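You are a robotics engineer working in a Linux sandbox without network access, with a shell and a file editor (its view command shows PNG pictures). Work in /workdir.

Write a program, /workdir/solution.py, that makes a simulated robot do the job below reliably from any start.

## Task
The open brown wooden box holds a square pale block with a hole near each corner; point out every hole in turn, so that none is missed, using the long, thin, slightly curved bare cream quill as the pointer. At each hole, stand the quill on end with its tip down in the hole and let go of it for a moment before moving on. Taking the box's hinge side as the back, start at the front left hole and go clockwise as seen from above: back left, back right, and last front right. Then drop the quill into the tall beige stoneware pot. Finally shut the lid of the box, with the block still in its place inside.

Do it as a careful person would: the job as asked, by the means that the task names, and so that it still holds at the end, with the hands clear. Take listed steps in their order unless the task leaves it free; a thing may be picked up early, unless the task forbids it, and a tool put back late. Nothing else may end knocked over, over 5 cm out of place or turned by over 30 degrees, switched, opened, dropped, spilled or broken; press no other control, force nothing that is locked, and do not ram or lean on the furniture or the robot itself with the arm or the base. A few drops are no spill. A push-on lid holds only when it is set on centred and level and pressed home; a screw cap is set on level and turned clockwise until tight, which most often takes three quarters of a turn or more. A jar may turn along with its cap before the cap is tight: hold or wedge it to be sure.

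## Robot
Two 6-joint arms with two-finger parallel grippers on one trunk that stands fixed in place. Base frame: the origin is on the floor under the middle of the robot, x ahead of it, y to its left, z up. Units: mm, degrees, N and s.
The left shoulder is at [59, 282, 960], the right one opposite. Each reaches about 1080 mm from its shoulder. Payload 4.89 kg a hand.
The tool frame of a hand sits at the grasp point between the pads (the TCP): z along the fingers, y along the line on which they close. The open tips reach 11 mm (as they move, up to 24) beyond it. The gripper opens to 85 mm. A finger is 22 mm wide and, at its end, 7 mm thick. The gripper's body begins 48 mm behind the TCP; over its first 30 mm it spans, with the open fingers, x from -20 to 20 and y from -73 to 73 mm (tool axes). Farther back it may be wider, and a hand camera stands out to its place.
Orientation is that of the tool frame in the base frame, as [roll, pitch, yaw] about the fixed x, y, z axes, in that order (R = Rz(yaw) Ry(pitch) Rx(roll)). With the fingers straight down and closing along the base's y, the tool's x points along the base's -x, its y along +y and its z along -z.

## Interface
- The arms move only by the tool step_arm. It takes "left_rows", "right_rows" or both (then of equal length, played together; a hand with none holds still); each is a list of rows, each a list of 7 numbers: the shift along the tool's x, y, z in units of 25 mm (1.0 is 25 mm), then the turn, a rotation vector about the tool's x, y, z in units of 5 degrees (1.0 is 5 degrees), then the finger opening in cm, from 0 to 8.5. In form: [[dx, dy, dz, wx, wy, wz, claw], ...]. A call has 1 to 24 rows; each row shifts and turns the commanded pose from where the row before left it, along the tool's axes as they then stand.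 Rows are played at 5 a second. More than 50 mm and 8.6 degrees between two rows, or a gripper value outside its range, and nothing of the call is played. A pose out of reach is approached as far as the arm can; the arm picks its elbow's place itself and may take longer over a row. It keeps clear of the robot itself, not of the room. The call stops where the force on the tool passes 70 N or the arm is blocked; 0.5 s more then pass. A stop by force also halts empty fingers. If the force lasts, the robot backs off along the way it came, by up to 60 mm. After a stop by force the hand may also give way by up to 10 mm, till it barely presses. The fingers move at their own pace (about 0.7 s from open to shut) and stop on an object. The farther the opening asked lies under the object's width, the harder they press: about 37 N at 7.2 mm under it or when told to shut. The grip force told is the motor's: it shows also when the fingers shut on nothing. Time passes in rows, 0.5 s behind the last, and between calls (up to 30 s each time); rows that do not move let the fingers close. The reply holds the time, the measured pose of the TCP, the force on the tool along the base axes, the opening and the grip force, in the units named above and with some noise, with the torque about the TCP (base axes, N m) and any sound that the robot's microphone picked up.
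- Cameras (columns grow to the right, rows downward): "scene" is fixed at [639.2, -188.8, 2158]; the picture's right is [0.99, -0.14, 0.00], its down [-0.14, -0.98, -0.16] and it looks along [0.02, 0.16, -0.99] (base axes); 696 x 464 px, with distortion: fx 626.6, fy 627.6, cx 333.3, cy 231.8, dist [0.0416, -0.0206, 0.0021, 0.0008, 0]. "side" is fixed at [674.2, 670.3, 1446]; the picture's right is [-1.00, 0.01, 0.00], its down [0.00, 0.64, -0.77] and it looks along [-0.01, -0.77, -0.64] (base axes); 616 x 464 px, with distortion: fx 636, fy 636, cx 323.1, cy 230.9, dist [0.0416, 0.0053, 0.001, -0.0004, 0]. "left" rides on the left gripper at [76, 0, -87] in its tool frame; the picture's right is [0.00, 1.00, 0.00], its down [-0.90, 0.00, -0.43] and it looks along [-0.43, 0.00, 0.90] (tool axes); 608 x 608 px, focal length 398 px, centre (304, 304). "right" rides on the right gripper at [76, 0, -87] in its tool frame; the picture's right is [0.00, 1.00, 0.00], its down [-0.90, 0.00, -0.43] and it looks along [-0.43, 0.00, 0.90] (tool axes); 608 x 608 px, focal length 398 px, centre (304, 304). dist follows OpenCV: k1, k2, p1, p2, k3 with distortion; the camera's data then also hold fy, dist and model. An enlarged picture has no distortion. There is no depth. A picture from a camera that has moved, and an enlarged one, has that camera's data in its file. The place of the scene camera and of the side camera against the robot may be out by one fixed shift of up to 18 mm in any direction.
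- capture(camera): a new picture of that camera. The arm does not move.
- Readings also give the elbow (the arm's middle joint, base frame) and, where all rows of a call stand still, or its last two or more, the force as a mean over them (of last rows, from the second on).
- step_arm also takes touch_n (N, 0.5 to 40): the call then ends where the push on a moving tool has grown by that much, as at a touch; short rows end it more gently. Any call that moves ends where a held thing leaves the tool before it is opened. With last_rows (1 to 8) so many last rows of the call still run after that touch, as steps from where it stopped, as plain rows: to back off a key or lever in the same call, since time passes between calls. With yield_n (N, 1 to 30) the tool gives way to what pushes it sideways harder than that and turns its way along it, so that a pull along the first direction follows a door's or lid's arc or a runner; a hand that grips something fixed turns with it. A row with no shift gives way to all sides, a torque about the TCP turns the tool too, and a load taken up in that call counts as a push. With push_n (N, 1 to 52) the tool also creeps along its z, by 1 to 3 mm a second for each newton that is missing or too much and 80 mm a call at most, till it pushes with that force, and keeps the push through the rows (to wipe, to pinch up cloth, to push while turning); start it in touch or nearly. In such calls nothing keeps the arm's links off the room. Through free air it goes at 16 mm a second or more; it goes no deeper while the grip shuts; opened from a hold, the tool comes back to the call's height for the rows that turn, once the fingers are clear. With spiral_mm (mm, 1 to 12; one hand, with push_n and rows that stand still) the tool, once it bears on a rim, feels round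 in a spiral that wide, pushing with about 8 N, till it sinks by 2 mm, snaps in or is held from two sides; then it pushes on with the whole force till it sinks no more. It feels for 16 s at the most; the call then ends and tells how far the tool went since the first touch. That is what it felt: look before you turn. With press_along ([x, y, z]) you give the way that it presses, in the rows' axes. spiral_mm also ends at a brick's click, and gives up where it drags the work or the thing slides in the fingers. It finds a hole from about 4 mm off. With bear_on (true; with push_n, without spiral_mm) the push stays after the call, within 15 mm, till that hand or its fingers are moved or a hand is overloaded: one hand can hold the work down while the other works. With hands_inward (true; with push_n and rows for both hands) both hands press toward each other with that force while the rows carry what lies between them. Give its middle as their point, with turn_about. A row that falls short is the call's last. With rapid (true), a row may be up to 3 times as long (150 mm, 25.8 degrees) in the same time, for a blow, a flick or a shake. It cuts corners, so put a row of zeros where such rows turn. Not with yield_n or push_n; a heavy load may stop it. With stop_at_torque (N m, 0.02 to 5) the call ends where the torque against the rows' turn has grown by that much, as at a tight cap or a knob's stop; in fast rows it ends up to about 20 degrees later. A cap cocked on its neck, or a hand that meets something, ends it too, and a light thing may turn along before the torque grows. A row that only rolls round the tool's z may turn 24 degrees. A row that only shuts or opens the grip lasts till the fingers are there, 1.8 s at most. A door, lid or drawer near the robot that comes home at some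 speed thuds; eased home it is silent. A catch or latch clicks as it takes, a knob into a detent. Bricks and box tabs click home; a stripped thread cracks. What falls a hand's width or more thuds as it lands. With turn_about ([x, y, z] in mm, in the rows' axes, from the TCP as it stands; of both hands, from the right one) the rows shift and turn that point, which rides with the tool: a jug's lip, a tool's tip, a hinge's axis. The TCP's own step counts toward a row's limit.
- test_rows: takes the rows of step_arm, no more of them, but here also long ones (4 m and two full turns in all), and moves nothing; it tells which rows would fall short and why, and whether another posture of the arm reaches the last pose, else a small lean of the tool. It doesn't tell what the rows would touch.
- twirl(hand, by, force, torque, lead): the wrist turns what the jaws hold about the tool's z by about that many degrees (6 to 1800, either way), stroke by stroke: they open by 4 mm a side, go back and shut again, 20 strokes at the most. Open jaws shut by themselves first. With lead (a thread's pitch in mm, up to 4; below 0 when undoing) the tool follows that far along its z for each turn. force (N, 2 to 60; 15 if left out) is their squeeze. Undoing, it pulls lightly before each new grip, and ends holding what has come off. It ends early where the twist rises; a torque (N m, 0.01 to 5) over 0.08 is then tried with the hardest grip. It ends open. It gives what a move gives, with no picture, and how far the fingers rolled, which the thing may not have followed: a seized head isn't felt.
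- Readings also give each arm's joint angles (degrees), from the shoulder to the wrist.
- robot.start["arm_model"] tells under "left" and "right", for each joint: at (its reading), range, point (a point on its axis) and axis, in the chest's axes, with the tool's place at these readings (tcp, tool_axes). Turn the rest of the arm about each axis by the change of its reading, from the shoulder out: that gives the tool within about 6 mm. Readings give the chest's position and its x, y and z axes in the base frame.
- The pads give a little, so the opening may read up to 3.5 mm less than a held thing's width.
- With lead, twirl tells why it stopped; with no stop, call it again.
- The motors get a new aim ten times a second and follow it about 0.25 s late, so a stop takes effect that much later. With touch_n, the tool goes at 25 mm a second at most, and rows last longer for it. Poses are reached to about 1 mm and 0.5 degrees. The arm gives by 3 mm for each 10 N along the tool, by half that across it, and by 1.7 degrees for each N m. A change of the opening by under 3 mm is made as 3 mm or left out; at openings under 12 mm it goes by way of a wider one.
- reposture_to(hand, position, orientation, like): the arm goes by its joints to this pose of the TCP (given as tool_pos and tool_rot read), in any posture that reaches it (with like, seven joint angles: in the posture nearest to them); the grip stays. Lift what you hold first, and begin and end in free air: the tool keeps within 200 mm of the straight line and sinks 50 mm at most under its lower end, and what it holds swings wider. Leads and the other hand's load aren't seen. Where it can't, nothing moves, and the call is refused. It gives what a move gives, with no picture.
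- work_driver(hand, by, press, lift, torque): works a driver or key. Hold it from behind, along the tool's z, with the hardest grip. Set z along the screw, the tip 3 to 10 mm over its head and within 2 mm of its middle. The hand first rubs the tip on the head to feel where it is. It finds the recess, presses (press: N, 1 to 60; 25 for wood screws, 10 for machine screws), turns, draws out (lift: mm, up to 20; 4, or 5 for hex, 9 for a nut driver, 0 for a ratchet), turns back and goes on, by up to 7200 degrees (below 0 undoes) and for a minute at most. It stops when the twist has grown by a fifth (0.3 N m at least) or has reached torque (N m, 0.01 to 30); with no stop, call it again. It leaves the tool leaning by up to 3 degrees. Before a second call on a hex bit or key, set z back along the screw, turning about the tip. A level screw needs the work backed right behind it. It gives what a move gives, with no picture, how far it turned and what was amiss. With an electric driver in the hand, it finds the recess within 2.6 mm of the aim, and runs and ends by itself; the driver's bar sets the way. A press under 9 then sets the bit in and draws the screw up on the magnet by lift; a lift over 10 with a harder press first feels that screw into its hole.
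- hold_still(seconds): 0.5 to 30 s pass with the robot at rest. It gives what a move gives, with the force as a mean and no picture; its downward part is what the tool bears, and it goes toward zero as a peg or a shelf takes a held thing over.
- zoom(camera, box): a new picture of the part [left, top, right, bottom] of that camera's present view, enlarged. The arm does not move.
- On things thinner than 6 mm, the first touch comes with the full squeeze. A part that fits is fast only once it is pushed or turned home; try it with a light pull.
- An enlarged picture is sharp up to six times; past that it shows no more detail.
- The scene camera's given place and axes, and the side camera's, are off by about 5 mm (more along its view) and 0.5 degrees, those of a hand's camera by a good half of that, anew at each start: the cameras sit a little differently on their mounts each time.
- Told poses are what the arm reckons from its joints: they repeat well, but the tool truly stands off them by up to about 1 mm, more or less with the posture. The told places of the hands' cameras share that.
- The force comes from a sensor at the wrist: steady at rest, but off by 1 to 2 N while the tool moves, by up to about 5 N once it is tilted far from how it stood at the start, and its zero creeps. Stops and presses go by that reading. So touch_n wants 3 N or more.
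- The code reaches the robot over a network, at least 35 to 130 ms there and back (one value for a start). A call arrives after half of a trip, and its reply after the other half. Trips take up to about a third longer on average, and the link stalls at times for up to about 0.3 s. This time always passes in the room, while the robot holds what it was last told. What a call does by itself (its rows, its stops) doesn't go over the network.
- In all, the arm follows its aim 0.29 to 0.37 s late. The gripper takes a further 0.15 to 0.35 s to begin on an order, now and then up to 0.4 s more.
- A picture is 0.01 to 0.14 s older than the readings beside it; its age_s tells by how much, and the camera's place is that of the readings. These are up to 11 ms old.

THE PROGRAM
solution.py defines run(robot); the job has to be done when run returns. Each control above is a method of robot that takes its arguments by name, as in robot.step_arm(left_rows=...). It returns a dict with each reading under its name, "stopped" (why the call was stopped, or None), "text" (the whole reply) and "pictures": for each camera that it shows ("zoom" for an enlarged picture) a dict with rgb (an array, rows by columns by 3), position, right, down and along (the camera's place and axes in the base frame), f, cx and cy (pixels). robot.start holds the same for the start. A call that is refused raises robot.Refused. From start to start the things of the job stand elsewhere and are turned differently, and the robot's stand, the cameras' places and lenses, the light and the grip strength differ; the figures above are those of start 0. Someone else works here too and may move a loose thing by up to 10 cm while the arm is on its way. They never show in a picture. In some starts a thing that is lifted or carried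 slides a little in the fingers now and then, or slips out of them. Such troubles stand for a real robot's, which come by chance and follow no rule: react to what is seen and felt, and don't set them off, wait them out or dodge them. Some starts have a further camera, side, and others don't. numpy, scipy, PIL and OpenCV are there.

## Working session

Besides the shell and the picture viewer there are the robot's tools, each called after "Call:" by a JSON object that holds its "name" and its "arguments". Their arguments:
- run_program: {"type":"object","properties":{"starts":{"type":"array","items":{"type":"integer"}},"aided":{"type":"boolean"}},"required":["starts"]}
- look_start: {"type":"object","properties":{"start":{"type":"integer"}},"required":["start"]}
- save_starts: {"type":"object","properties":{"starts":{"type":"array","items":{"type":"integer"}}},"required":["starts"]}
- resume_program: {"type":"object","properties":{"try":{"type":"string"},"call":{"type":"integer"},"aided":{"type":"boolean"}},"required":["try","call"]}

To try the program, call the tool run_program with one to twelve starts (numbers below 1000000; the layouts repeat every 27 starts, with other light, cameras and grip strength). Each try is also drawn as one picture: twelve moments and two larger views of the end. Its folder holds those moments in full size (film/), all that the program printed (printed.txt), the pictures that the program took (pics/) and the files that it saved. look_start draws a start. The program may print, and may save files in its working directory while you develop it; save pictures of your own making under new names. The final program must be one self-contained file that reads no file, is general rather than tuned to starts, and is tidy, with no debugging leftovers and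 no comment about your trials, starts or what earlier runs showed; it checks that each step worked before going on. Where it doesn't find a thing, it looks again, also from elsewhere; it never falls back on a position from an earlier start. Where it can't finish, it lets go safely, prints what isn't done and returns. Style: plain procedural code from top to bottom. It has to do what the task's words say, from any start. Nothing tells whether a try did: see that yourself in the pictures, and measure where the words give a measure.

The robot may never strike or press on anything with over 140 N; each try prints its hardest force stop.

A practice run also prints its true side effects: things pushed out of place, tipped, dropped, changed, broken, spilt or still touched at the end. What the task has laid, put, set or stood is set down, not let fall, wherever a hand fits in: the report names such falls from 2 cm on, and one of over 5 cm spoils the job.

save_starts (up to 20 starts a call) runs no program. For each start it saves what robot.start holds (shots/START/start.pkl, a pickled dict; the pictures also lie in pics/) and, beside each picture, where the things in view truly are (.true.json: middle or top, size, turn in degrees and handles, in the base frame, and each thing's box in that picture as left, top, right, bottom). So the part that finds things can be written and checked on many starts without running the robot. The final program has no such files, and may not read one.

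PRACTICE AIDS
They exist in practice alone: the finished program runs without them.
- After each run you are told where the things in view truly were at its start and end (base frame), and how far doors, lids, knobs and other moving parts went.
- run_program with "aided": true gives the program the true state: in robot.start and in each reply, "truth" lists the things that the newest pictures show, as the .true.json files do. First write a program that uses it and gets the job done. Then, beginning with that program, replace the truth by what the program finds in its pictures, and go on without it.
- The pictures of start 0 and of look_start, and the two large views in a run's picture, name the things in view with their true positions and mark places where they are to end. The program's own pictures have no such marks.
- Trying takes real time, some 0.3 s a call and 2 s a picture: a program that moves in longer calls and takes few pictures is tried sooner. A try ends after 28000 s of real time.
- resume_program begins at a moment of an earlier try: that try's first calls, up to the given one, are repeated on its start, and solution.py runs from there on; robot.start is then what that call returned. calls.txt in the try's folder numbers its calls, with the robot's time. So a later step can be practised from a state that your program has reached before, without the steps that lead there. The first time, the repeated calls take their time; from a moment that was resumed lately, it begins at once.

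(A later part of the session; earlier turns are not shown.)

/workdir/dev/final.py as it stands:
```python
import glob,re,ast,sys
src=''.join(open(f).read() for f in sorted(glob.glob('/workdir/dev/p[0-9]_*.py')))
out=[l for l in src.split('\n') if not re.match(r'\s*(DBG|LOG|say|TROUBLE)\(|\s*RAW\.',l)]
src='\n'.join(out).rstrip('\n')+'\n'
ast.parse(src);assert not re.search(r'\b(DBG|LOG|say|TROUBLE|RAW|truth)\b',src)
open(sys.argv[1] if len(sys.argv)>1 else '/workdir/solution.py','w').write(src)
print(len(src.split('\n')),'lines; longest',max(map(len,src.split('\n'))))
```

```bash
cd /workdir; ls; ls dev; wc -l dev/p*.py; python3 dev/final.py; diff solution.py dev/final_v2.txt && echo same; python3 /tmp/lint.py; ls runs | tail -30
```

```text
dev
pics
runs
shots
solution.py
start0
summ.py
base.py
dbg.py
ed.py
final.py
final_v1.txt
final_v2.txt
g.sh
mk.sh
mont.py
off.py
p1_motion.py
p2_cam.py
p3_block.py
p4_quillsee.py
p5_pick.py
p6_holes.py
p7_end.py
r.sh
stands.py
stub.py
sum.sh
v1
v2
  412 dev/p1_motion.py
  154 dev/p2_cam.py
  272 dev/p3_block.py
  241 dev/p4_quillsee.py
  427 dev/p5_pick.py
  184 dev/p6_holes.py
  210 dev/p7_end.py
 1900 total
1862 lines; longest 125
same
unused top {'run'}
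S never read set() never set set()
042_start3002
043_start3003
043_start3004
043_start3005
043_start3006
043_start3007
043_start3008
043_start3009
043_start3010
043_start3011
043_start3012
043_start3013
043_start3014
044_start60015
044_start60016
044_start60017
044_start60018
044_start60019
044_start60020
044_start60021
044_start60022
044_start60023
044_start60024
044_start60025
044_start60026
046_start60019
047_start60019
048_start60019
049_start60019
050_start60019
```

```bash
cd /workdir; cat dev/p6_holes.py
```

```text
# ---------------------------------------------------------------- pointing out the holes

def both_views(hand, points, margin):
    """The points as the working hand and the watching one see them; the block's place is corrected on the way."""
    own = look_closely(hand, points, margin)
    watch = look_closely(OTHER[hand], np.vstack([points, place(S.block, 1.2 * HOLES)]), margin)
    if not follow_block(watch):
        check_box(OTHER[hand])
    return own, watch


def slide_grasp(distance):
    """Take the quill to sit this much farther back in the fingers."""
    S.grasp = shifted(S.grasp, distance * S.grasp[1][:, 0])


def measure_grasp(hand, with_tip):
    """See with both cameras how the quill sits in the fingers. If that can't be made out, lay it down.

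    Its tip shows only above the box, and it counts as slid lengthwise only as far as both cameras agree.
    """
    tool, guess = pose_of(hand), held_quill()
    stations = np.arange(QUILL_LENGTH)
    station = stations[norm(place(S.grasp, quill_line(stations)) - [0, 0, GRIP_DEPTH + 5]).argmin()]
    pinched = place(tool, place(S.grasp, quill_line(station)) * [1, 0, 1])
    known = ties(station, pinched, [25, 2, 25], tool[1]) + [(station, pinched, guess[1][:, 0], 1.0)]
    views = both_views(hand, place(guess, quill_line([0, station])), 33 if with_tip else 18)
    quill, traces = measure_quill(views, guess, (25, 4, 32, 0), known, False)
    points = place(quill, quill_line(stations))
    DBG('grasp', *views, 'moved', compose(inverse(tool), quill)[0] - S.grasp[0], 'pinch', local(tool, place(quill, quill_line(station))), [(float(t.seen), float(t.open)) for t in traces])
    if any(t.seen < min(45, 0.45 * t.open) for t in traces) or slab_distance(tool, *PADS, points).min() > 6:
        lay_down(None)
        raise Trouble("the quill isn't seen in the fingers")
    S.grasp = compose(inverse(tool), quill)
    if with_tip:
        tips = [trace(view, quill, (1, 1, 1, 20)).ends.get(0.0, quill[0]) for view in views]
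        slide_grasp(np.median([0, *local(quill, tips)[:, 0]]))
        LOG('tips', local(quill, tips)[:, 0])
    if norm(points - place(guess, quill_line(stations))).max() > 8:
        raise Trouble(SHIFTED)


def insert(hand, number):
    """Bring the quill's tip down to the bottom of the hole, feeling around if it lands on the edge."""
    def over(height, aside=0.0):
        return upright_pose(S.grasp, place(S.block, HOLES[number] + S.bias[hand] + aside + height * UP), heading)

    def sound(aside):
        """Lower the tip till it touches; tells how far under the block's top it then seems to be."""
        glide(hand, over(SKIM - 2, aside), step=2)
        glide(hand, over(-HOLE_DEPTH - 7, aside), step=1.4, rest=0, touch_n=3.5)
        say(hand, 'in', number, '%g,%g' % tuple(aside[:2]), held_quill()[0] - place(S.block, HOLES[number]))
        return S.block[0][2] - held_quill()[0][2]

    def back_up():
        glide(hand, shifted(pose_of(hand), (S.block[0][2] + SKIM - held_quill()[0][2]) * UP), step=4)

    heading = hole_heading(hand, S.grasp, number)
    way = line(pose_of(hand), over(SKIM), 8)
    clear = tip_in_box() and all(is_free(hand, pose, S.opening[hand], (15, 1, 0, -99)) for pose in way)
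    from_above = S.doubtful or not clear
    S.doubtful, length_known, asides = True, True, ASIDES
    for _ in range(10):
        if from_above:
            lift_out(hand)
            travel(hand, over(HOVER))
            check_box(OTHER[hand])
            measure_grasp(hand, True)
            way = line(pose_of(hand), over(HOVER), 8) + line(over(HOVER), over(55), 15) + line(over(55), over(SKIM), 8)
        play(hand, way, rest=2)
        measure_grasp(hand, False)
        if not length_known:
            slide_grasp(sound(HOLES[number] * [0, -0.5, 0]))
            back_up()
        depth = sound(asides[0])
        if abs(depth - HOLE_DEPTH) < 4:
            S.bias[hand], S.doubtful = np.clip(S.bias[hand] + asides[0] / 2, -2, 2), False
            return
        on_edge = abs(depth) < 2.5
        slide_grasp(min(depth, 0))
        back_up()
        way, asides = [], asides[int(on_edge):]
        length_known = on_edge and len(asides) != 4
        from_above = not length_known
        if len(asides) == 0:
            break
    raise Trouble("the tip doesn't go into the hole")


def let_go(hand, number):
    """Lean the quill a little, as it will by itself in the wide hole, then open the fingers and draw them back."""
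    hole, tool = place(S.block, HOLES[number]), pose_of(hand)
    lean, pivot = turn(6 * unit(np.cross(tool[1][:, 2], UP))), hole - 7 * UP
    play(hand, line(tool, (pivot + lean @ (tool[0] - pivot) + UP, lean @ tool[1]), 3))
    S.holder, S.standing, S.hole, S.worker = None, held_quill(), number, hand
    set_fingers(hand, GRIP_OPENING + 8)
    tool = pose_of(hand)
    glide(hand, shifted(tool, -45 * unit(tool[1][:, 2] - 0.3 * UP)), step=10, rest=8)


def measure_standing(hand):
    """See with both cameras how the quill stands in its hole."""
    views = both_views(hand, place(seated(S.hole)[0], quill_line([10, QUILL_LENGTH])), 30)
    hole, (guess, known) = place(S.block, HOLES[S.hole]), seated(S.hole)
    guess = guess[0], axes(UP, S.standing[1][:, 1])[:, [2, 0, 1]]
    quill, traces = measure_quill(views, guess, (3, 6, 30, 4), known)
    DBG('stand', *views, quill[0] - hole, quill[1][:, 0], [(float(t.seen), float(t.open), list(t.ends)) for t in traces])
    astray = norm(place(quill, quill_line(HOLE_DEPTH)) - hole) > 4 or quill[1][2, 0] < 0.92
    if astray or any(t.seen < min(30, 0.5 * t.open) for t in traces):
        S.standing, S.lost = None, hole
        raise Trouble("the quill doesn't stand in the hole")
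    S.standing, S.unsure = quill, False


def draw_out(goal):
    """Take the standing quill, with a hand that can bring it to the goal, and lift it out of its hole.

    It is set upright first: aslant, it can wedge itself in the hole and take the block along.
    """
    grips = list(standing_grips(S.standing, (S.worker, OTHER[S.worker])))
    if not grips:
        rescue(S.standing, goal)
        return
    hand, pose, _ = next((grip for grip in grips if suits(grip[0], grip[2], goal)), grips[0])
    set_fingers(hand, GRIP_OPENING)
    travel(hand, shifted(pose, -40 * pose[1][:, 2]))
    if hand != S.worker or S.unsure:
        S.worker, before = hand, S.standing
        post_watcher(OTHER[hand])
        measure_standing(hand)
        pose = shifted(pose, place(S.standing, quill_line(GRIP_STATION)) - place(before, quill_line(GRIP_STATION)))
    S.unsure = True
    glide(hand, pose, step=8, rest=2)
    pinch(hand, compose(inverse(pose), S.standing), -45 * pose[1][:, 2])
    hole, heading = place(S.block, HOLES[S.hole]), heading_of(pose[1][:, 2])
    inside, outside = (upright_pose(S.grasp, hole + height * UP, heading) for height in (2 - HOLE_DEPTH, SKIM))
    play(hand, line(pose_of(hand), inside, 4) + [inside] + line(inside, outside, 3), rest=2)
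    before = S.block
    if follow_block(look_closely(OTHER[hand], place(S.block, HOLES), 22)):
        LOG('drawn', local(before, S.block[0]), heading_of(S.block[1][:, 0]) - heading_of(before[1][:, 0]))
        return
    DBG('lifted', look(OTHER[hand]))
    if glide(hand, inside, step=1.5, touch_n=3.5) and held_quill()[0][2] > hole[2] - HOLE_DEPTH / 2:
        glide(hand, outside, step=3)
        check_box(OTHER[hand])
        return
    let_go(hand, S.hole)
    raise Trouble("the block isn't seen to stay down as the quill is lifted")


def pick_up(goal):
    """Find the quill and take it, however it lies or stands."""
    quill, S.doubtful = find_quill(), True
    gaps = norm(place(S.block, HOLES) - place(quill, quill_line(HOLE_DEPTH)))
    if gaps.min() < 6 and quill[1][2, 0] > 0.95:
        S.standing, S.hole, S.unsure = quill, gaps.argmin(), True
        draw_out(goal)
    elif quill_balls(quill)[:, 2].max() < S.table + 10 and any_grip(quill):
        pick_lying(quill, goal)
    else:
        rescue(quill, goal)


def fetch(goal):
    """Get the quill into a hand that can take it to the goal; tells which hand."""
    if S.standing is not None:
        draw_out(goal)
    for _ in range(4):
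        if S.holder is None:
            pick_up(goal)
        if S.holder is not None:
            if suits(S.holder, S.grasp, goal):
                return S.holder
            lay_down(goal)
    raise Trouble("no grip on the quill will do")


def point_out(number):
    hand = fetch(number)
    insert(hand, number)
    let_go(hand, number)
    measure_standing(hand)
```

```bash
cd /workdir; cat dev/p1_motion.py
```

```text
"""Point out the block's four holes with the quill, drop the quill into the pot and shut the box.

One hand works while the other one watches with its camera. Lengths are in mm, angles in degrees.
"""
import itertools
from types import SimpleNamespace

import cv2
import numpy as np
from scipy import ndimage, optimize
from scipy.spatial.transform import Rotation

UP = np.array([0.0, 0.0, 1.0])
HANDS = ("left", "right")
OTHER = {"left": "right", "right": "left"}

# The things. Their own frames have x towards the hinge, y to the left and z up from the table.
BENCH_HEIGHT = 760.0
BOX_HALF, BOX_HEIGHT, BOX_WALL = np.array([45.0, 75.0]), 70.0, 6.0
HINGE, LID_LENGTH, LID_THICKNESS = np.array([47.0, 0.0, 71.0]), 98.0, 6.0
KNOB, LID_UPRIGHT, LID_BACK = np.array([-82.7, 0.0, 20.0]), 92.0, 105.0
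BLOCK_HALF, BLOCK_TOP = 32.0, 23.2
HOLE_RADIUS, HOLE_DEPTH = 2.88, 12.0
HOLE_NAMES = ("front left", "back left", "back right", "front right")
HOLES = 19.0 * np.array([[-1, 1, 0], [1, 1, 0], [1, -1, 0], [-1, -1, 0]])
POT_RADIUS, POT_MOUTH, POT_HEIGHT = 42.0, 32.0, 125.0

# How far the clear part of the bench reaches before and behind the box's middle, and where the heap of feathers begins.
FREE_STRIP, CLUTTER = np.array([-115.0, 70.0]), 170.0

# The quill's middle line: x runs from its tip to its cut end, y along its bow.
QUILL_LENGTH = 120.0
QUILL_X = [0, 1.5, 3, 10, 30, 51, 64, 80, 94, 108, 115, 120]
QUILL_BOW = [0, 0.1, 0.15, 0.5, 1.5, 2.6, 3.0, 2.8, 2.2, 1.4, 0.8, 0]
QUILL_RADIUS = [1.1, 1.6, 1.9, 2.0, 2.1, 2.05, 2.0, 1.85, 1.7, 1.55, 1.45, 1.15]

# The hand, in its tool frame.
FINGER_END, FINGER_HALF = 24.0, 11.0
PADS = [-FINGER_HALF, -2, -14], [FINGER_HALF, 2, FINGER_END]
LENS = np.array([76.0, 0.0, -87.0])
LENS_AXES = np.array([[0, -0.9021, -0.4315], [1, 0, 0], [0, -0.4315, 0.9021]])

# How the quill is held, how high over the block its tip is carried, and where it feels for a hole.
GRIP_STATION, GRIP_DEPTH, PICK_OPENING, GRIP_OPENING = 100.0, 13.0, 14.0, 28.0
SKIM, HOVER = 16.0, 106.0
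ASIDES = 1.5 * np.array([[0, 0, 0], [0, -1, 0], [0, 1, 0], [-1, 0, 0], [1, 0, 0], [0, 0, 0], [0, -2, 0], [0, 2, 0]])

# A quill that lies on the block: how far behind the box's middle the hand fits in, with what tilt and opening.
NOOK, NOOK_TILT, NOOK_OPENING = 9.5, 8.0, 7.0

# Where the cameras go to look over the bench: hand, x, y, how far ahead it looks, roll.
LOOKOUTS = (("left", 780, 130, 0, 90), ("right", 780, -130, 0, -90), ("right", 780, -250, 0, 90),
            ("left", 780, 130, 0, -90), ("left", 720, 250, 120, 0), ("right", 720, -250, 120, 0),
            ("right", 640, -60, 60, 0), ("left", 640, 60, 60, 0))

# What the program knows at the moment; begin() sets it up.
S = SimpleNamespace()


class Trouble(Exception):
    """A step didn't work."""


SLIPPED, SHIFTED, MISSED = "the quill has left the fingers", "the quill has shifted", "the fingers missed the quill"


# ---------------------------------------------------------------- geometry

def norm(v):
    return np.linalg.norm(v, axis=-1)


def unit(v):
    v = np.asarray(v, float)
    return v / norm(v)[..., None]


def turn(vector):
    return Rotation.from_rotvec(np.asarray(vector, float), degrees=True).as_matrix()


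def turn_between(a, b):
    """Rotation vector from orientation a to orientation b, in a's axes."""
    return Rotation.from_matrix(a.T @ b).as_rotvec(degrees=True)


def axes(z, x):
    z = unit(z)
    x = unit(x - z * np.dot(x, z))
    return np.column_stack([x, np.cross(z, x), z])


def place(frame, points):
    return frame[0] + np.asarray(points, float) @ frame[1].T


def local(frame, points):
    return (np.asarray(points, float) - frame[0]) @ frame[1]


def compose(outer, inner):
    return place(outer, inner[0]), outer[1] @ inner[1]


def inverse(frame):
    return -frame[0] @ frame[1], frame[1].T


def shifted(frame, shift):
    return frame[0] + shift, frame[1]


def quill_line(x):
    x = np.asarray(x, float)
    return np.stack([x, np.interp(x, QUILL_X, QUILL_BOW), 0 * x], -1)


def tangent(quill, station):
    """The quill's direction at the station, away from its tip."""
    return unit(np.diff(place(quill, quill_line([max(station - 8, 0), station + 8])), axis=0)[0])


def level(heading):
    return np.array([np.cos(np.radians(heading)), np.sin(np.radians(heading)), 0.0])


def heading_of(direction):
    return np.degrees(np.arctan2(direction[1], direction[0]))


def lid_frame(angle, box=None):
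    """Origin on the hinge; the lid runs along -x and its outer face looks along z."""
    return compose(box or S.box, (HINGE, turn([0, angle, 0])))


# ---------------------------------------------------------------- kinematics

def read_arm(start, hand):
    model = start["arm_model"][hand]
    point, axis, tcp = (np.array(model[key], float) for key in ("point", "axis", "tcp"))
    wrist = point[5] + axis[5] * np.dot(tcp - point[5], axis[5])
    links = [norm(v - axis[1] * np.dot(v, axis[1]))
             for v in (point[3] - point[1], point[4] - point[3], wrist - point[4])]
    return SimpleNamespace(sign=np.sign(axis[0][2]), base=point[0] + start["chest position"],
                           offset=np.dot(wrist - point[0], axis[1]), links=links, tool=norm(tcp - wrist),
                           limits=np.array(model["range"], float)[[0, 1, 3, 4, 5, 6]])


def skeleton(hand, joints):
    """The tool's pose, and the arm's side direction, elbow, forearm end and wrist."""
    arm, q = S.arms[hand], np.radians(joints)
    ahead = np.array([np.cos(q[0]), arm.sign * np.sin(q[0]), 0])
    side = np.array([-ahead[1], ahead[0], 0])
    pitches = np.array([q[1], q[1] + q[2], q[1] + q[2] - q[3] + np.pi / 2, q[1] + q[2] - q[3]])
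    upper, fore, link, back = np.outer(np.sin(pitches), ahead) + np.outer(np.cos(pitches), UP)
    elbow = arm.base + arm.links[0] * upper
    end = elbow + arm.links[1] * fore
    wrist = end + arm.links[2] * link + arm.offset * side
    z = arm.sign * np.cos(q[4]) * side - np.sin(q[4]) * back
    across = -arm.sign * np.cos(q[4]) * back - np.sin(q[4]) * side
    cos, sin = np.cos(q[5]), arm.sign * np.sin(q[5])
    orientation = np.column_stack([-link * cos - across * sin, link * sin - across * cos, z])
    return (wrist + arm.tool * z, orientation), side, elbow, end, wrist


def solve_arm(hand, pose):
    """Joint angles for a pose of the tool, or None where it lies beyond easy reach."""
    arm, (position, orientation) = S.arms[hand], pose
    z = orientation[:, 2]
    wrist = position - arm.tool * z - arm.base
    if norm(wrist[:2]) < 250:
        return None
    heading = np.arctan2(wrist[1], wrist[0]) - np.arcsin(arm.offset / norm(wrist[:2]))
    ahead = np.array([np.cos(heading), np.sin(heading), 0])
    side = np.array([-ahead[1], ahead[0], 0])
    pitch = np.arctan2(-z @ ahead, -z[2])
    link = np.cos(pitch) * ahead - np.sin(pitch) * UP
    end = wrist - arm.links[2] * link
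    a, b = arm.links[:2]
    cos = ((end @ ahead) ** 2 + end[2] ** 2 - a * a - b * b) / (2 * a * b)
    if abs(cos) > 1:
        return None
    elbow = np.arccos(cos)
    shoulder = np.arctan2(end @ ahead, end[2]) - np.arctan2(b * np.sin(elbow), a + b * cos)
    roll = np.arctan2(link @ orientation[:, 1], -link @ orientation[:, 0])
    joints = np.degrees([arm.sign * heading, shoulder, elbow, shoulder + elbow - pitch,
                         np.arccos(np.clip(arm.sign * z @ side, -1, 1)), arm.sign * roll])
    inside = np.all(joints > arm.limits[:, 0] + 4) and np.all(joints < arm.limits[:, 1] - 4)
    return joints if inside and joints[2] > 10 and 15 < joints[4] < 165 else None


def pose_of(hand):
    angles = S.reading[hand + "_tool_rot"]
    return np.array(S.reading[hand + "_tool_pos"], float), Rotation.from_euler("xyz", angles, degrees=True).as_matrix()


def nearest_hands(point):
    return sorted(HANDS, key=lambda hand: norm(S.arms[hand].base - point))


def joints_of(hand):
    return np.array(S.reading[hand + "_joint angles"], float)[[0, 1, 3, 4, 5, 6]]


# ---------------------------------------------------------------- clearance

def hand_balls(opening):
    """Balls (x, y, z, radius) in the tool frame that cover the fingers, the camera and the wrist."""
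    end = FINGER_END - 13 * (opening / 85) ** 3
    pad, knuckle = opening / 2 + 4, 52 + 0.13 * opening
    finger = [[x, pad, end - z, 6] for x in (-6, 6) for z in (5, 15, 25)]
    finger += [[0, pad + 8, end - 38, 15], [0, (pad + 8 + knuckle) / 2, end - 58, 17], [0, knuckle, end - 82, 16],
               [0, 22, -70, 26]]
    finger = np.array(finger, float)
    body = [[0, 0, -z, 42] for z in (105, 135, 165, 195)] + [[0, 0, -242, 52], [0, 0, -270, 46]]
    return np.vstack([finger, finger * [1, -1, 1, 1], body, [[-46, 0, -95, 34], [55, 0, -112, 20], [84, 0, -99, 32]]])


def arm_balls(hand, joints, opening):
    pose, side, elbow, end, wrist = skeleton(hand, joints)
    arm = S.arms[hand]
    balls = hand_balls(opening)
    balls[:, :3] = place(pose, balls[:, :3])
    inward = side * arm.offset
    for a, b, count, radius in ((wrist, end + inward, 3, 48), (end + 1.1 * inward, end - 0.1 * inward, 4, 54),
                                (end, elbow, 8, 52), (elbow + inward, arm.base + inward, 6, 70)):
        balls = np.vstack([balls, np.column_stack([np.linspace(a, b, count), np.full(count, radius)])])
    return balls, pose


def quill_balls(quill):
    return np.column_stack([place(quill, quill_line(np.linspace(0, QUILL_LENGTH, 13))), np.full(13, 3.0)])


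def slab_distance(frame, low, high, points):
    inside = local(frame, points)
    gap = np.maximum(np.array(low) - inside, inside - np.array(high))
    return norm(np.maximum(gap, 0)) + np.minimum(gap.max(1), 0)


def room_distance(points):
    """Distance of points from the box, its lid, the block and the pot."""
    distance = np.full(len(points), 500.0)
    if S.box is not None:
        inside = local(S.box, points)
        wall = np.abs((np.abs(inside[:, :2]) - BOX_HALF + BOX_WALL / 2).max(1)) - BOX_WALL / 2
        gap = np.column_stack([wall, inside[:, 2] - BOX_HEIGHT])
        distance = norm(np.maximum(gap, 0)) + np.minimum(gap.max(1), 0)
        lid, half = lid_frame(S.lid), BOX_HALF[1]
        distance = np.minimum(distance, slab_distance(lid, [-LID_LENGTH, -half, 0], [0, half, LID_THICKNESS], points))
        distance = np.minimum(distance, slab_distance(lid, [-90, -8, 0], [-74, 8, 22], points))
        distance = np.minimum(distance, slab_distance(S.box, [*-BOX_HALF, 0], [*BOX_HALF, BOX_WALL], points))
        distance = np.minimum(distance, slab_distance(S.block, [-BLOCK_HALF] * 2 + [-20], [BLOCK_HALF] * 2 + [0], points))
    if S.pot is not None:
        radius = norm(points[:, :2] - S.pot[:2])
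        gap = np.column_stack([np.maximum(radius - POT_RADIUS, POT_MOUTH - radius), points[:, 2] - S.pot[2]])
        distance = np.minimum(distance, norm(np.maximum(gap, 0)) + np.minimum(gap.max(1), 0))
    return distance


def ball_gap(a, b):
    return (norm(a[:, None, :3] - b[None, :, :3]) - a[:, None, 3] - b[None, :, 3]).min()


def other_balls(hand):
    return arm_balls(OTHER[hand], joints_of(OTHER[hand]), S.opening[OTHER[hand]])[0]


def clearances(hand, joints, opening, others):
    """Free room towards the table, the things on it, the other arm and a standing quill."""
    balls, pose = arm_balls(hand, joints, opening)
    standing = 500.0 if S.standing is None else ball_gap(balls, quill_balls(S.standing))
    if S.holder == hand:
        balls = np.vstack([balls, quill_balls(compose(pose, S.grasp))])
    return np.array([(balls[:, 2] - balls[:, 3]).min() - S.table, (room_distance(balls[:, :3]) - balls[:, 3]).min(),
                     ball_gap(balls, others) if others is not None else 500.0, standing])


def is_free(hand, pose, opening, least, others=None):
    """Whether the pose is in reach and leaves at least these four clearances."""
    joints = solve_arm(hand, pose)
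    return joints is not None and bool(np.all(clearances(hand, joints, opening, others) >= least))


# ---------------------------------------------------------------- moving

def play(hand, poses, rest=1, **options):
    """Send the hand through the poses. With touch_n it ends at a touch, and tells so; any other stop is trouble."""
    rows, last = [], pose_of(hand)
    claw = S.opening[hand] / 10
    for pose in poses:
        shift, spin = local(last, pose[0]) / 25, turn_between(last[1], pose[1]) / 5
        rows.append([*shift.tolist(), *spin.tolist(), claw])
        last = pose
    rows += [[0.0] * 6 + [claw]] * rest
    force = np.array(S.reading[hand + "_force"])
    for first in range(0, len(rows), 24):
        try:
            S.reading = S.robot.step_arm(**{hand + "_rows": rows[first:first + 24]}, **options)
        except S.robot.Refused as refusal:
            raise Trouble("a move was refused (%s)" % refusal)
        stopped = S.reading["stopped"]
        if S.holder == hand and (not holds(hand) or "left the tool" in str(stopped)):
            LOG('LOST', hand, stopped, held_quill()[0] - S.block[0], held_quill()[1][:, 0])
            raise Trouble(SLIPPED)
        if stopped and "as much as was asked" in stopped:
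            return True
        if stopped or "out of reach" in S.reading["text"]:
            raise Trouble(stopped or "a pose is out of reach")
        if norm(S.reading[hand + "_force"] - force) > options.get("touch_n", np.inf):
            return True
    return False


def holds(hand):
    """Whether the fingers press on something as thin as the quill."""
    return S.reading[hand + "_grasp_force"] > 6 and 1.2 < S.reading[hand + "_gripper_width"] < 6


def line(a, b, step=30.0):
    spin = turn_between(a[1], b[1])
    count = int(max(norm(b[0] - a[0]) / step, norm(spin) / min(6, step / 2))) + 1
    return [(a[0] + (b[0] - a[0]) * t, a[1] @ turn(spin * t)) for t in np.arange(1, count + 1) / count]


def glide(hand, pose, step=30.0, **options):
    return play(hand, line(pose_of(hand), pose, step), **options)


def set_fingers(hand, opening):
    """Move the fingers, and wait till they are there or press on something."""
    if S.opening[hand] != opening:
        S.opening[hand] = float(opening)
        for _ in range(5):
            before = S.reading[hand + "_gripper_width"]
            play(hand, [], rest=4)
            width = S.reading[hand + "_gripper_width"]
            pressing = abs(width - before) < 0.6 and S.reading[hand + "_grasp_force"] > 2
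            if pressing or opening > 12 and abs(width - opening) < 1.5:
                break


def swing(hand, a, b):
    """Poses from a to b: the point goes straight where it can, the turn follows the joints."""
    qa, qb = solve_arm(hand, a), solve_arm(hand, b)
    qa = joints_of(hand) if qa is None else qa
    if qb is None:
        return None
    count = int(max(norm(b[0] - a[0]) / 28, np.abs(qb - qa).max() / 6)) + 1
    while True:
        times = np.arange(count + 1) / count
        joints = [qa + (qb - qa) * t for t in times]
        poses = [skeleton(hand, q)[0] for q in joints]
        direct = [(a[0] + (b[0] - a[0]) * t, pose[1]) for t, pose in zip(times, poses)]
        solved = [solve_arm(hand, pose) for pose in direct[1:]]
        if all(q is not None for q in solved) and np.abs(np.diff([qa] + solved, axis=0)).max() < 12:
            poses, joints = direct, [qa] + solved
        if all(norm(u[0] - v[0]) < 36 and norm(turn_between(u[1], v[1])) < 7 for u, v in zip(poses, poses[1:])):
            return list(zip(poses[1:], joints[1:]))
        count += 1 + count // 5


def raised(hand, pose, height):
    """The pose lifted, and drawn towards the shoulder as far as the reach asks."""
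    home = unit((S.arms[hand].base - pose[0]) * [1, 1, 0])
    for back in range(0, 200, 20):
        candidate = shifted(pose, height * UP + back * home)
        if solve_arm(hand, candidate) is not None:
            return candidate
    return pose


def route(hand, goal, by_home=False):
    """A free way to the goal, with more room to spare the farther it is from both ends; or None."""
    start, joints = pose_of(hand), solve_arm(hand, goal)
    if joints is None:
        return None
    others, opening = other_balls(hand), S.opening[hand]
    ends = [(pose[0], clearances(hand, q, opening, others)) for pose, q in ((start, joints_of(hand)), (goal, joints))]
    for first, last in ((0, 0), (0, 50), (50, 0), (50, 50), (0, 120), (120, 0), (120, 120), (190, 190)):
        stops = [start, raised(hand, start, first)][:1 + bool(first)] + [S.home[hand]] * by_home
        stops += [raised(hand, goal, last)] * bool(last) + [goal]
        legs = [swing(hand, a, b) for a, b in zip(stops, stops[1:])]
        if any(leg is None for leg in legs):
            continue
        path = [step for leg in legs for step in leg]
        for pose, q in path:
            need = np.array([55.0, 25.0, 25.0, 25.0])
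            for position, room in ends:
                gone = np.array([norm(pose[0] - position)] + [norm((pose[0] - position)[:2])] * 3)
                need = np.minimum(need, np.minimum(room - 2, [55, 10, 15, 15]) + 0.2 * np.maximum(gone - 15, 0))
            if np.any(clearances(hand, q, opening, others) < need):
                break
        else:
            return [pose for pose, _ in path]
    return None


def travel(hand, goal):
    """Go to the goal by a free way. Where the arms are in each other's way, empty hands go home first."""
    joints = solve_arm(hand, goal)
    if joints is None:
        raise Trouble("a pose is out of reach")
    for mover in (OTHER[hand], hand, OTHER[hand], None):
        if clearances(hand, joints, S.opening[hand], other_balls(hand))[2] > (12 if mover else 3):
            path = route(hand, goal) or (route(hand, goal, True) if mover is None or hand != S.holder else None)
            if path is not None:
                play(hand, path)
                return
        if mover not in (None, S.holder) and norm(pose_of(mover)[0] - S.home[mover][0]) > 20:
            play(mover, route(mover, S.home[mover]) or [])
    raise Trouble("no free way for the %s hand" % hand)
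```

```bash
cd /workdir; cat dev/p5_pick.py
```

```text
# ---------------------------------------------------------------- taking the quill

def held_quill():
    return compose(pose_of(S.holder), S.grasp)


def upright_pose(grasp, tip, heading):
    """The tool's pose that holds the quill on end with its tip at the point, the fingers pointing at the heading."""
    orientation = axes(UP, level(heading)) @ axes(tangent(grasp, 20), UP).T
    return tip - orientation @ grasp[0], orientation


def hole_heading(hand, grasp, number):
    """The heading at which the hand can best stand the quill in the hole, or None."""
    hole, best = place(S.block, HOLES[number]), (3.0, None)
    straight = heading_of(S.box[1][:, 0])
    for heading in straight + np.arange(-60, 61, 5):
        joints = [solve_arm(hand, upright_pose(grasp, hole + height * UP, heading)) for height in (-HOLE_DEPTH, HOVER)]
        if all(q is not None for q in joints):
            balls = arm_balls(hand, joints[0], GRIP_OPENING)[0]
            room = min((room_distance(balls[:, :3]) - balls[:, 3]).min(), (balls[:, 2] - balls[:, 3]).min() - S.table - 15)
            merit = min(room, 12) + 0.1 * min(joints[0][2], joints[1][2], 45) - 0.03 * abs(heading - straight)
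            if room > 2 and merit > best[0]:
                best = merit, heading
    return best[1]


def pot_entry(hand, grasp):
    """The heading at which the hand gets the upright quill deepest into the pot, and the tip's place then; or None."""
    straight = heading_of(S.pot - S.arms[hand].base)
    for height, heading in itertools.product(range(12, 75, 4), straight + np.array([0, 20, -20, 40, -40, 60, -60, 80, -80])):
        tip = np.array([*S.pot[:2], S.table + height])
        poses = [upright_pose(grasp, tip + rise * UP, heading) for rise in (0, 50, POT_HEIGHT + 35 - height)]
        if all(is_free(hand, pose, PICK_OPENING, (40, 7, 0, -99)) for pose in poses):
            return heading, tip
    return None


def suits(hand, grasp, goal):
    """Whether the hand, so holding the quill, can take it to the goal: a hole's number or "pot"."""
    if grasp[0][0] < 55:
        return False
    return (pot_entry(hand, grasp) if goal == "pot" else hole_heading(hand, grasp, goal)) is not None


def lying_pose(quill, station, lean, swerve):
    """The tool's pose that pinches the lying quill at the station, and the quill's pose in the fingers then.

    The fingers lean towards the tip; with a swerve near 180 the hand is turned round.
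    """
    point = place(quill, quill_line(station)) * [1, 1, 0] + S.table * UP
    ahead = unit(turn(swerve * UP) @ -tangent(quill, station) * [1, 1, 0])
    orientation = axes(ahead * np.sin(np.radians(lean)) - UP * np.cos(np.radians(lean)), ahead)
    pose = point - orientation @ [-FINGER_HALF * np.sign(lean), 0, FINGER_END], orientation
    spin = turn(((swerve + 90) % 180 - 90) * UP)
    return pose, compose(inverse(pose), (point + spin @ (quill[0] - point), spin @ quill[1]))


def gets_down_to(hand, pose):
    resting = arm_balls(OTHER[hand], solve_arm(OTHER[hand], S.home[OTHER[hand]]), 85)[0]
    return all(is_free(hand, shifted(pose, rise * UP), PICK_OPENING, (-5, 4, 15, -99), resting) for rise in (0, 80, 40))


def working_grip(quill, goal):
    """A hand and a grip near the cut end, leaning so that the fingers will slope down over the box's rim; or None."""
    hands = nearest_hands(S.pot if goal == "pot" else S.block[0])
    for lean, hand in itertools.product((20, 15, 26), hands):
        pose, grasp = lying_pose(quill, GRIP_STATION, lean, 0)
        if gets_down_to(hand, pose) and suits(hand, grasp, goal):
            return hand, (GRIP_STATION, lean, 0)
    return None


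def any_grip(quill, stations=(60, 80, 40, 100, 20, 110, 10)):
    """A hand and a grip that will do to carry the quill to a handier place; or None."""
    leans = 0, 12, -12, 25, -25, 40, -40, 55
    for off, lean, station, about, hand in itertools.product((0, 12, -12, 24, -24), leans, stations, (0, 180), HANDS):
        if gets_down_to(hand, lying_pose(quill, station, lean, about + off)[0]):
            return hand, (station, lean, about + off)
    return None


def choose_grip(quill, goal):
    """After a miss another part of the quill is tried, since it may have sunk partly between two planks."""
    other_parts = ((), (116, 110), (4, 10), (60, 70, 50))[S.misses % 4]
    choice = any_grip(quill, other_parts) or working_grip(quill, goal) or any_grip(quill)
    if choice is None:
        raise Trouble("no hand can get at the quill")
    return choice


def quill_in(view, frame, half):
    """The quill's pose if it lies on that part of the bench in the camera's present view; else None."""
    for guess in spot_quill(view, frame, half):
        quill = identify_quill(look_closely(view.camera, place(guess, quill_line([0, QUILL_LENGTH])), 22), guess)
        if quill is not None:
            return quill
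    return None


def find_quill():
    """The pose of the quill, which lies on the bench unless it has fallen into the box or against something."""
    by_box = S.lost is None or norm((S.lost - S.block[0])[:2]) < 120
    middle = S.block[0] if by_box else np.array([*S.lost[:2], S.block[0][2]])
    in_box = S.lost is not None and np.all(np.abs(local(S.box, S.lost)[:2]) < BOX_HALF + 10)
    quill = find_fallen(middle) if in_box else None
    for count, view in enumerate(overviews(S.lost) if quill is None else ()):
        quill = quill_in(view, *footprint(view, S.table + 2))
        if quill is None and count == 2 and S.lost is not None and not in_box:
            quill = find_fallen(middle)
        if quill is not None:
            break
    if quill is None:
        raise Trouble("the quill isn't found")
    return quill


def find_fallen(middle):
    views = []
    for hand, offset, roll in (("left", (-130, 50, 300), 0), ("left", (-40, 190, 300), 70),
                               ("right", (-10, -40, 340), -60), ("right", (-40, -190, 300), 70)):
        pose = viewing_pose(hand, middle + offset, middle + 30 * UP, roll)
        if pose is not None:
            set_fingers(hand, 85)
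            travel(hand, pose)
            views.append(look_closely(hand, middle + 30 * UP, 125))
            follow_block(views[-1])
    DBG('search', *views)
    return fallen_in(views, middle)


def follow_quill(hand, quill, height, spread, with_end):
    """The quill that lies at this height, measured anew from above it; None if it no longer lies there."""
    view = look_closely(hand, place(quill, quill_line([0, QUILL_LENGTH])), 14)
    known = lying_on(height) + [(0, quill[0], quill[1][:, 0], 3)]
    quill, (seen,) = measure_quill([view], quill, (spread, 2, spread, 6), known)
    DBG('lying', view, place(quill, [60, 1.5, 0]), heading_of(quill[1][:, 0]), seen.seen, seen.open, list(seen.ends))
    return quill if seen.seen > max(0.8 * seen.open, 45) and (seen.ends or not with_end) else None


def approach_quill(quill, goal):
    """Bring a hand just above the lying quill, looking again on the way down since it may be moved."""
    for _ in range(4):
        hand, grip = choose_grip(quill, goal)
        DBG('grip', hand, grip)
        set_fingers(hand, PICK_OPENING)
        for height, spread in ((80, 6), (14, 3)):
            pose = lying_pose(quill, *grip)[0]
            travel(hand, shifted(pose, height * UP))
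            last, quill = quill, follow_quill(hand, quill, S.table, spread, height > 50)
            if quill is None:
                break
        else:
            return hand, *lying_pose(quill, *grip)
        travel(hand, raised(hand, pose, 170))
        quill = quill_in(look(hand), (place(last, [60, 0, 0]), np.eye(3)), [190, 190])
        if quill is None:
            break
    raise Trouble("the quill is no longer where it was seen")


def touch_down(hand, pose):
    """Lower the finger tips till they rest on the bench."""
    glide(hand, shifted(pose, 5 * UP), step=10, rest=2)
    glide(hand, shifted(pose, -4 * UP), step=1, rest=0, touch_n=3)


def pinch(hand, grasp, way_back):
    """Shut the fingers on the quill; if they miss it, draw them back."""
    opening = S.opening[hand]
    set_fingers(hand, 1)
    if not holds(hand):
        set_fingers(hand, opening)
        glide(hand, shifted(pose_of(hand), way_back), step=10, rest=3)
        S.misses += 1
        raise Trouble(MISSED)
    say(hand, 'pinched')
    S.holder, S.grasp, S.standing, S.lost, S.misses = hand, grasp, None, None, 0


def away_from_edge(hand, pose):
    """Poses that raise the quill and bring it in line with the box, where there is bench all round it."""
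    off = S.box[0][0] - place(compose(pose, S.grasp), [60, 0, 0])[0]
    for share in (1, 0.6, 0.3, 0):
        inward = shifted(pose, share * (off - np.clip(off, -20, 60)) * level(0) + 10 * UP)
        way = line(pose, inward, 20) + line(inward, shifted(inward, 45 * UP), 20)
        if all(is_free(hand, step, 1, (5, 10, 15, -99), other_balls(hand)) for step in way):
            break
    return way


def pick_lying(quill, goal):
    hand, pose, grasp = approach_quill(quill, goal)
    touch_down(hand, pose)
    play(hand, [shifted(pose_of(hand), -1.2 * UP)], rest=0)
    pinch(hand, grasp, 60 * UP)
    clear = shifted(pose, 15 * UP)
    play(hand, line(pose_of(hand), clear, 5) + away_from_edge(hand, clear))


def fallen_grip(quill):
    """The hand and pose with the most room to take the quill where it has come to rest; or None."""
    best = 0.0, None
    for station, slant, roll, flip in itertools.product(range(8, 113, 8), range(30, 151, 15), range(0, 360, 20), (1, -1)):
        along = tangent(quill, station)
        inward = turn(roll * along) @ axes(along, np.array([0.1, 0, -1]))[:, 0]
        orientation = axes(inward * np.sin(np.radians(slant)) - along * np.cos(np.radians(slant)), -flip * along)
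        if orientation[2, 2] > -0.25:
            continue
        pose = place(quill, quill_line(station)) - (FINGER_END - 4) * orientation[:, 2], orientation
        balls = hand_balls(PICK_OPENING)
        points = place(pose, balls[:, :3])
        room = (np.minimum(room_distance(points), points[:, 2] - S.table) - balls[:, 3]).min()
        merit = min(room + 3, 11) - 0.04 * abs(slant - 90) - 2 * (1 + orientation[2, 2]) - 0.02 * abs(station - 60)
        for hand in HANDS:
            if merit > best[0] and all(is_free(hand, shifted(pose, shift), PICK_OPENING, (-3, -3, 0, -99))
                                       for shift in (0, -20 * orientation[:, 2], -50 * orientation[:, 2], 90 * UP)):
                best = merit, (hand, pose)
    DBG('fgrip', best[0], *((best[1][0], best[1][1][0] - S.block[0], best[1][1][1][:, 2], best[1][1][1][:, 0]) if best[1] else ()))
    return best[1]


def pick_fallen(quill, hand, pose):
    back, axis = -50 * pose[1][:, 2], quill[1][:, 0]
    set_fingers(hand, PICK_OPENING)
    try:
        S.standing = quill
        travel(hand, shifted(pose, back))
    finally:
        S.standing = None
    glide(hand, shifted(pose, back / 4), step=8, rest=2)
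    glide(hand, shifted(pose, -back / 15), step=2, rest=0, touch_n=3)
    say(hand, 'reached', pose_of(hand)[0] - pose[0])
    pinch(hand, compose(inverse(pose_of(hand)), quill), back)
    tool = pose_of(hand)
    out = shifted(tool, 16 * (axis * np.sign(axis[2]) if abs(axis[2]) > 0.85 else UP))
    play(hand, line(tool, out, 4) + line(out, shifted(tool, 90 * UP), 12))


def pushing_pose(angle, side, lean):
    """The tool's pose with the finger tips at the lid's edge, beside the knob, on its outer (side 1) or inner face."""
    orientation = S.box[1] @ turn([0, 180 - lean, 0])
    spot, reach = ([-LID_LENGTH, 35, LID_THICKNESS], 9) if side > 0 else ([10 - LID_LENGTH, 35, 0], 0)
    return place(lid_frame(angle), spot) - orientation @ [side * FINGER_HALF, 0, FINGER_END - reach], orientation


def swing_lid(angle):
    """Push the open lid to this angle."""
    side = np.sign(S.lid - angle)
    for hand, lean in itertools.product(nearest_hands(S.box[0]), range(25, 51, 5)):
        arc = [pushing_pose(step, side, lean) for step in np.linspace(S.lid + 7 * side, angle - side, 12)]
        above, clear = shifted(arc[0], 35 * UP), shifted(arc[-4], 35 * UP)
        if all(solve_arm(hand, pose) is not None for pose in [above, clear] + arc):
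            break
    else:
        raise Trouble("no hand can get at the lid's edge")
    set_fingers(hand, PICK_OPENING)
    travel(hand, above)
    if not glide(hand, arc[0], step=4, touch_n=4):
        play(hand, arc + arc[:-5:-1])
    glide(hand, clear, step=10)
    for watcher in (hand, OTHER[hand]):
        post_watcher(watcher)
    if measure_box([look(watcher) for watcher in HANDS], range(81, 109, 3))[1] < 0.5 or abs(S.lid - angle) > 4:
        raise Trouble("the lid hasn't swung as it should")


def pressing_pose(x, y, spin):
    """The tool's pose with the finger tips on a quill that lies on the block at this place in the box."""
    orientation = S.box[1] @ turn([0, -5, 0]) @ turn(spin * UP) @ turn([0, 180, 0])
    return place(S.box, [x, y, BLOCK_TOP + 4]) - FINGER_END * orientation[:, 2], orientation


def slide_to_nook(hand, quill):
    """Press lightly on the quill and slide it over the block till it lies along the box, in the nook; tells its new pose."""
    middle, askew = place(quill, quill_line(60)), askew_in_box(quill)
    x, y, _ = local(S.box, middle)
    inward = np.clip(-0.3 * x, -7, 7)
    start, end = pressing_pose(x + inward, y, askew / 2), pressing_pose(NOOK + inward, 0, -askew / 2)
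    play(hand, line(pose_of(hand), shifted(start, 60 * UP), 15) + line(shifted(start, 60 * UP), shifted(start, 6 * UP), 10))
    glide(hand, shifted(start, -3 * UP), step=1, rest=0, touch_n=3)
    press = (pose_of(hand)[0][2] - start[0][2] - 0.6) * UP
    say(hand, 'press', x, y, askew, press[2])
    if press[2] < 2:
        play(hand, line(shifted(start, press), shifted(end, press), 3))
        spin = turn(-askew * UP)
        quill = middle + S.box[1] @ [NOOK - x, -y, 0] + spin @ (quill[0] - middle), spin @ quill[1]
    glide(hand, shifted(pose_of(hand), 60 * UP), step=10)
    return quill


def askew_in_box(quill):
    """By how much the quill is turned from the box's long sides."""
    return (heading_of(quill[1][:, 0]) - heading_of(S.box[1][:, 1]) + 90) % 180 - 90


def nook_pose(quill):
    """The tool's pose that pinches the quill beyond the block's edge, with its camera over the block."""
    side = -1 if local(S.box, S.block[0])[1] > 0 else 1
    stations = np.arange(QUILL_LENGTH)
    beyond = side * local(S.block, place(quill, quill_line(stations)))[:, 1] - BLOCK_HALF
    station = stations[np.abs(beyond - FINGER_HALF - 3).argmin()]
    along = tangent(quill, station) * np.sign(tangent(quill, station) @ S.box[1][:, 1])
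    orientation = axes(-turn(-NOOK_TILT * along) @ UP, -side * along)
    return place(quill, quill_line(station)) - (FINGER_END - 4) * orientation[:, 2], orientation


def pick_off_block(quill):
    """Take the quill that lies flat on the block. The hand only just fits in between the front wall and the lid."""
    if S.lid < LID_BACK - 4:
        swing_lid(LID_BACK)
    hand = nearest_hands(S.box[0])[0]
    travel(OTHER[hand], S.home[OTHER[hand]])
    set_fingers(hand, 20)
    for _ in range(5):
        travel(hand, shifted(pressing_pose(0, 0, 0), 90 * UP))
        quill = follow_quill(hand, quill, S.block[0][2], 10, True)
        if quill is None:
            raise Trouble("the quill isn't seen lying on the block")
        x, y, _ = local(S.box, place(quill, quill_line(60)))
        if abs(x - NOOK) < 3 and abs(y) < 6 and abs(askew_in_box(quill)) < 4:
            break
        quill = slide_to_nook(hand, quill)
    set_fingers(hand, NOOK_OPENING)
    pose = nook_pose(quill)
    back = -100 * pose[1][:, 2]
    travel(hand, shifted(pose, back))
    glide(hand, shifted(pose, 0.14 * back), step=6, rest=2)
    quill = follow_quill(hand, quill, S.block[0][2], 3, False) or quill
    pose = nook_pose(quill)
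    glide(hand, shifted(pose, 0.09 * back), step=2, rest=2)
    for _ in range(2):
        glide(hand, shifted(pose, -0.02 * back), step=1, rest=0, touch_n=4)
    say(hand, 'reached', pose_of(hand)[0] - pose[0])
    pinch(hand, compose(inverse(pose_of(hand)), quill), back)
    glide(hand, shifted(pose, back), step=6)


def laying_pose(middle, heading):
    """The tool's pose that holds the quill level over the point, with the finger tips on the bench."""
    orientation = axes(level(heading), UP) @ axes(S.grasp[1][:, 0], -UP).T
    position = middle - orientation @ place(S.grasp, [60, 0, 0])
    position[2] = S.table - min(orientation[2] @ [x, 0, FINGER_END] for x in (-FINGER_HALF, FINGER_HALF))
    return position, orientation


def regrips(quills, goal):
    """Whether a working grip will take the quill in each of these poses, once it has been let go."""
    holder, S.holder = S.holder, None
    handy = all(working_grip(quill, goal) for quill in quills)
    S.holder = holder
    return handy


def handy_place(hand, goal):
    """The tool's pose that lays the held quill on free bench between the things, where a working grip takes it."""
    near, far = S.box[0][0] + FREE_STRIP
    now = place(held_quill(), [60, 0, 0]) * [1, 1, 0] + (S.table + 2) * UP
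    choices = itertools.product(range(-180, 181, 30), range(-300, 301, 30), range(-180, 180, 20))

    def effort(choice):
        x, y, spin = choice
        return np.hypot(x, y) + 0.5 * abs(spin) + 2 * max(abs(now[0] + x - S.box[0][0] + 30) - 45, 0)

    for x, y, spin in sorted(choices, key=effort):
        middle, heading = now + [x, y, 0], heading_of(held_quill()[1][:, 0]) + spin
        lying = [(middle + off * level(0) - 60 * level(heading + off), turn((heading + off) * UP)) for off in (0, 9, -9)]
        points = quill_balls(lying[0])[:, :3]
        across_planks = abs(level(heading)[0]) > 0.3
        if across_planks and near < points[:, 0].min() and points[:, 0].max() < far and room_distance(points).min() > 30:
            pose = laying_pose(middle, heading)
            if gets_down_to(hand, pose) and (goal is None or regrips(lying, goal)):
                return pose
    raise Trouble("there is no free place to lay the quill")


def tip_in_box():
    return bool(np.all(np.abs(local(S.box, held_quill()[0])[:2]) < BOX_HALF))


def lift_out(hand):
    """If the quill's tip is in the box, raise it above the rim."""
    rise = S.block[0][2] + HOVER - held_quill()[0][2]
    if rise > 5 and tip_in_box():
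        glide(hand, raised(hand, pose_of(hand), rise), step=15)


def lay_down(goal):
    hand = S.holder
    lift_out(hand)
    pose = handy_place(hand, goal)
    travel(hand, shifted(pose, 50 * UP))
    touch_down(hand, pose)
    say(hand, 'laid', pose_of(hand)[0] - pose[0], place(held_quill(), [60, 0, 0]))
    S.holder = None
    set_fingers(hand, PICK_OPENING)
    glide(hand, shifted(pose, 60 * UP), step=15)


def rescue(quill, goal):
    """Take the quill from an awkward position and lay it on the bench."""
    S.standing, S.lost = None, place(quill, [60, 0, 0])
    grip = fallen_grip(quill)
    if grip is not None:
        pick_fallen(quill, *grip)
    elif np.abs(local(S.block, S.lost)).max() < BLOCK_HALF:
        pick_off_block(quill)
    else:
        raise Trouble("no hand can get at the fallen quill")
    lay_down(goal)


def standing_grips(quill, hands):
    """Ways (hand, pose, grasp) to take the standing quill near its top, with the fingers sloping down."""
    point, along = place(quill, quill_line(GRIP_STATION)), tangent(quill, GRIP_STATION)
    straight = heading_of(S.box[1][:, 0])
    for hand, slant, heading in itertools.product(hands, (50, 60, 70, 80), sorted(range(-60, 61, 10), key=abs)):
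        forward = axes(along, level(straight + heading))[:, 0]
        orientation = axes(forward * np.sin(np.radians(slant)) - along * np.cos(np.radians(slant)), -along)
        pose = point - GRIP_DEPTH * orientation[:, 2], orientation
        grasp = compose(inverse(pose), quill)
        upright = upright_pose(grasp, quill[0], heading_of(orientation[:, 2]))
        way = [shifted(pose, -40 * orientation[:, 2]), pose, upright, shifted(upright, HOVER * UP)]
        if all(is_free(hand, step, GRIP_OPENING, (15, 4, 0, -99)) for step in way):
            yield hand, pose, grasp
```

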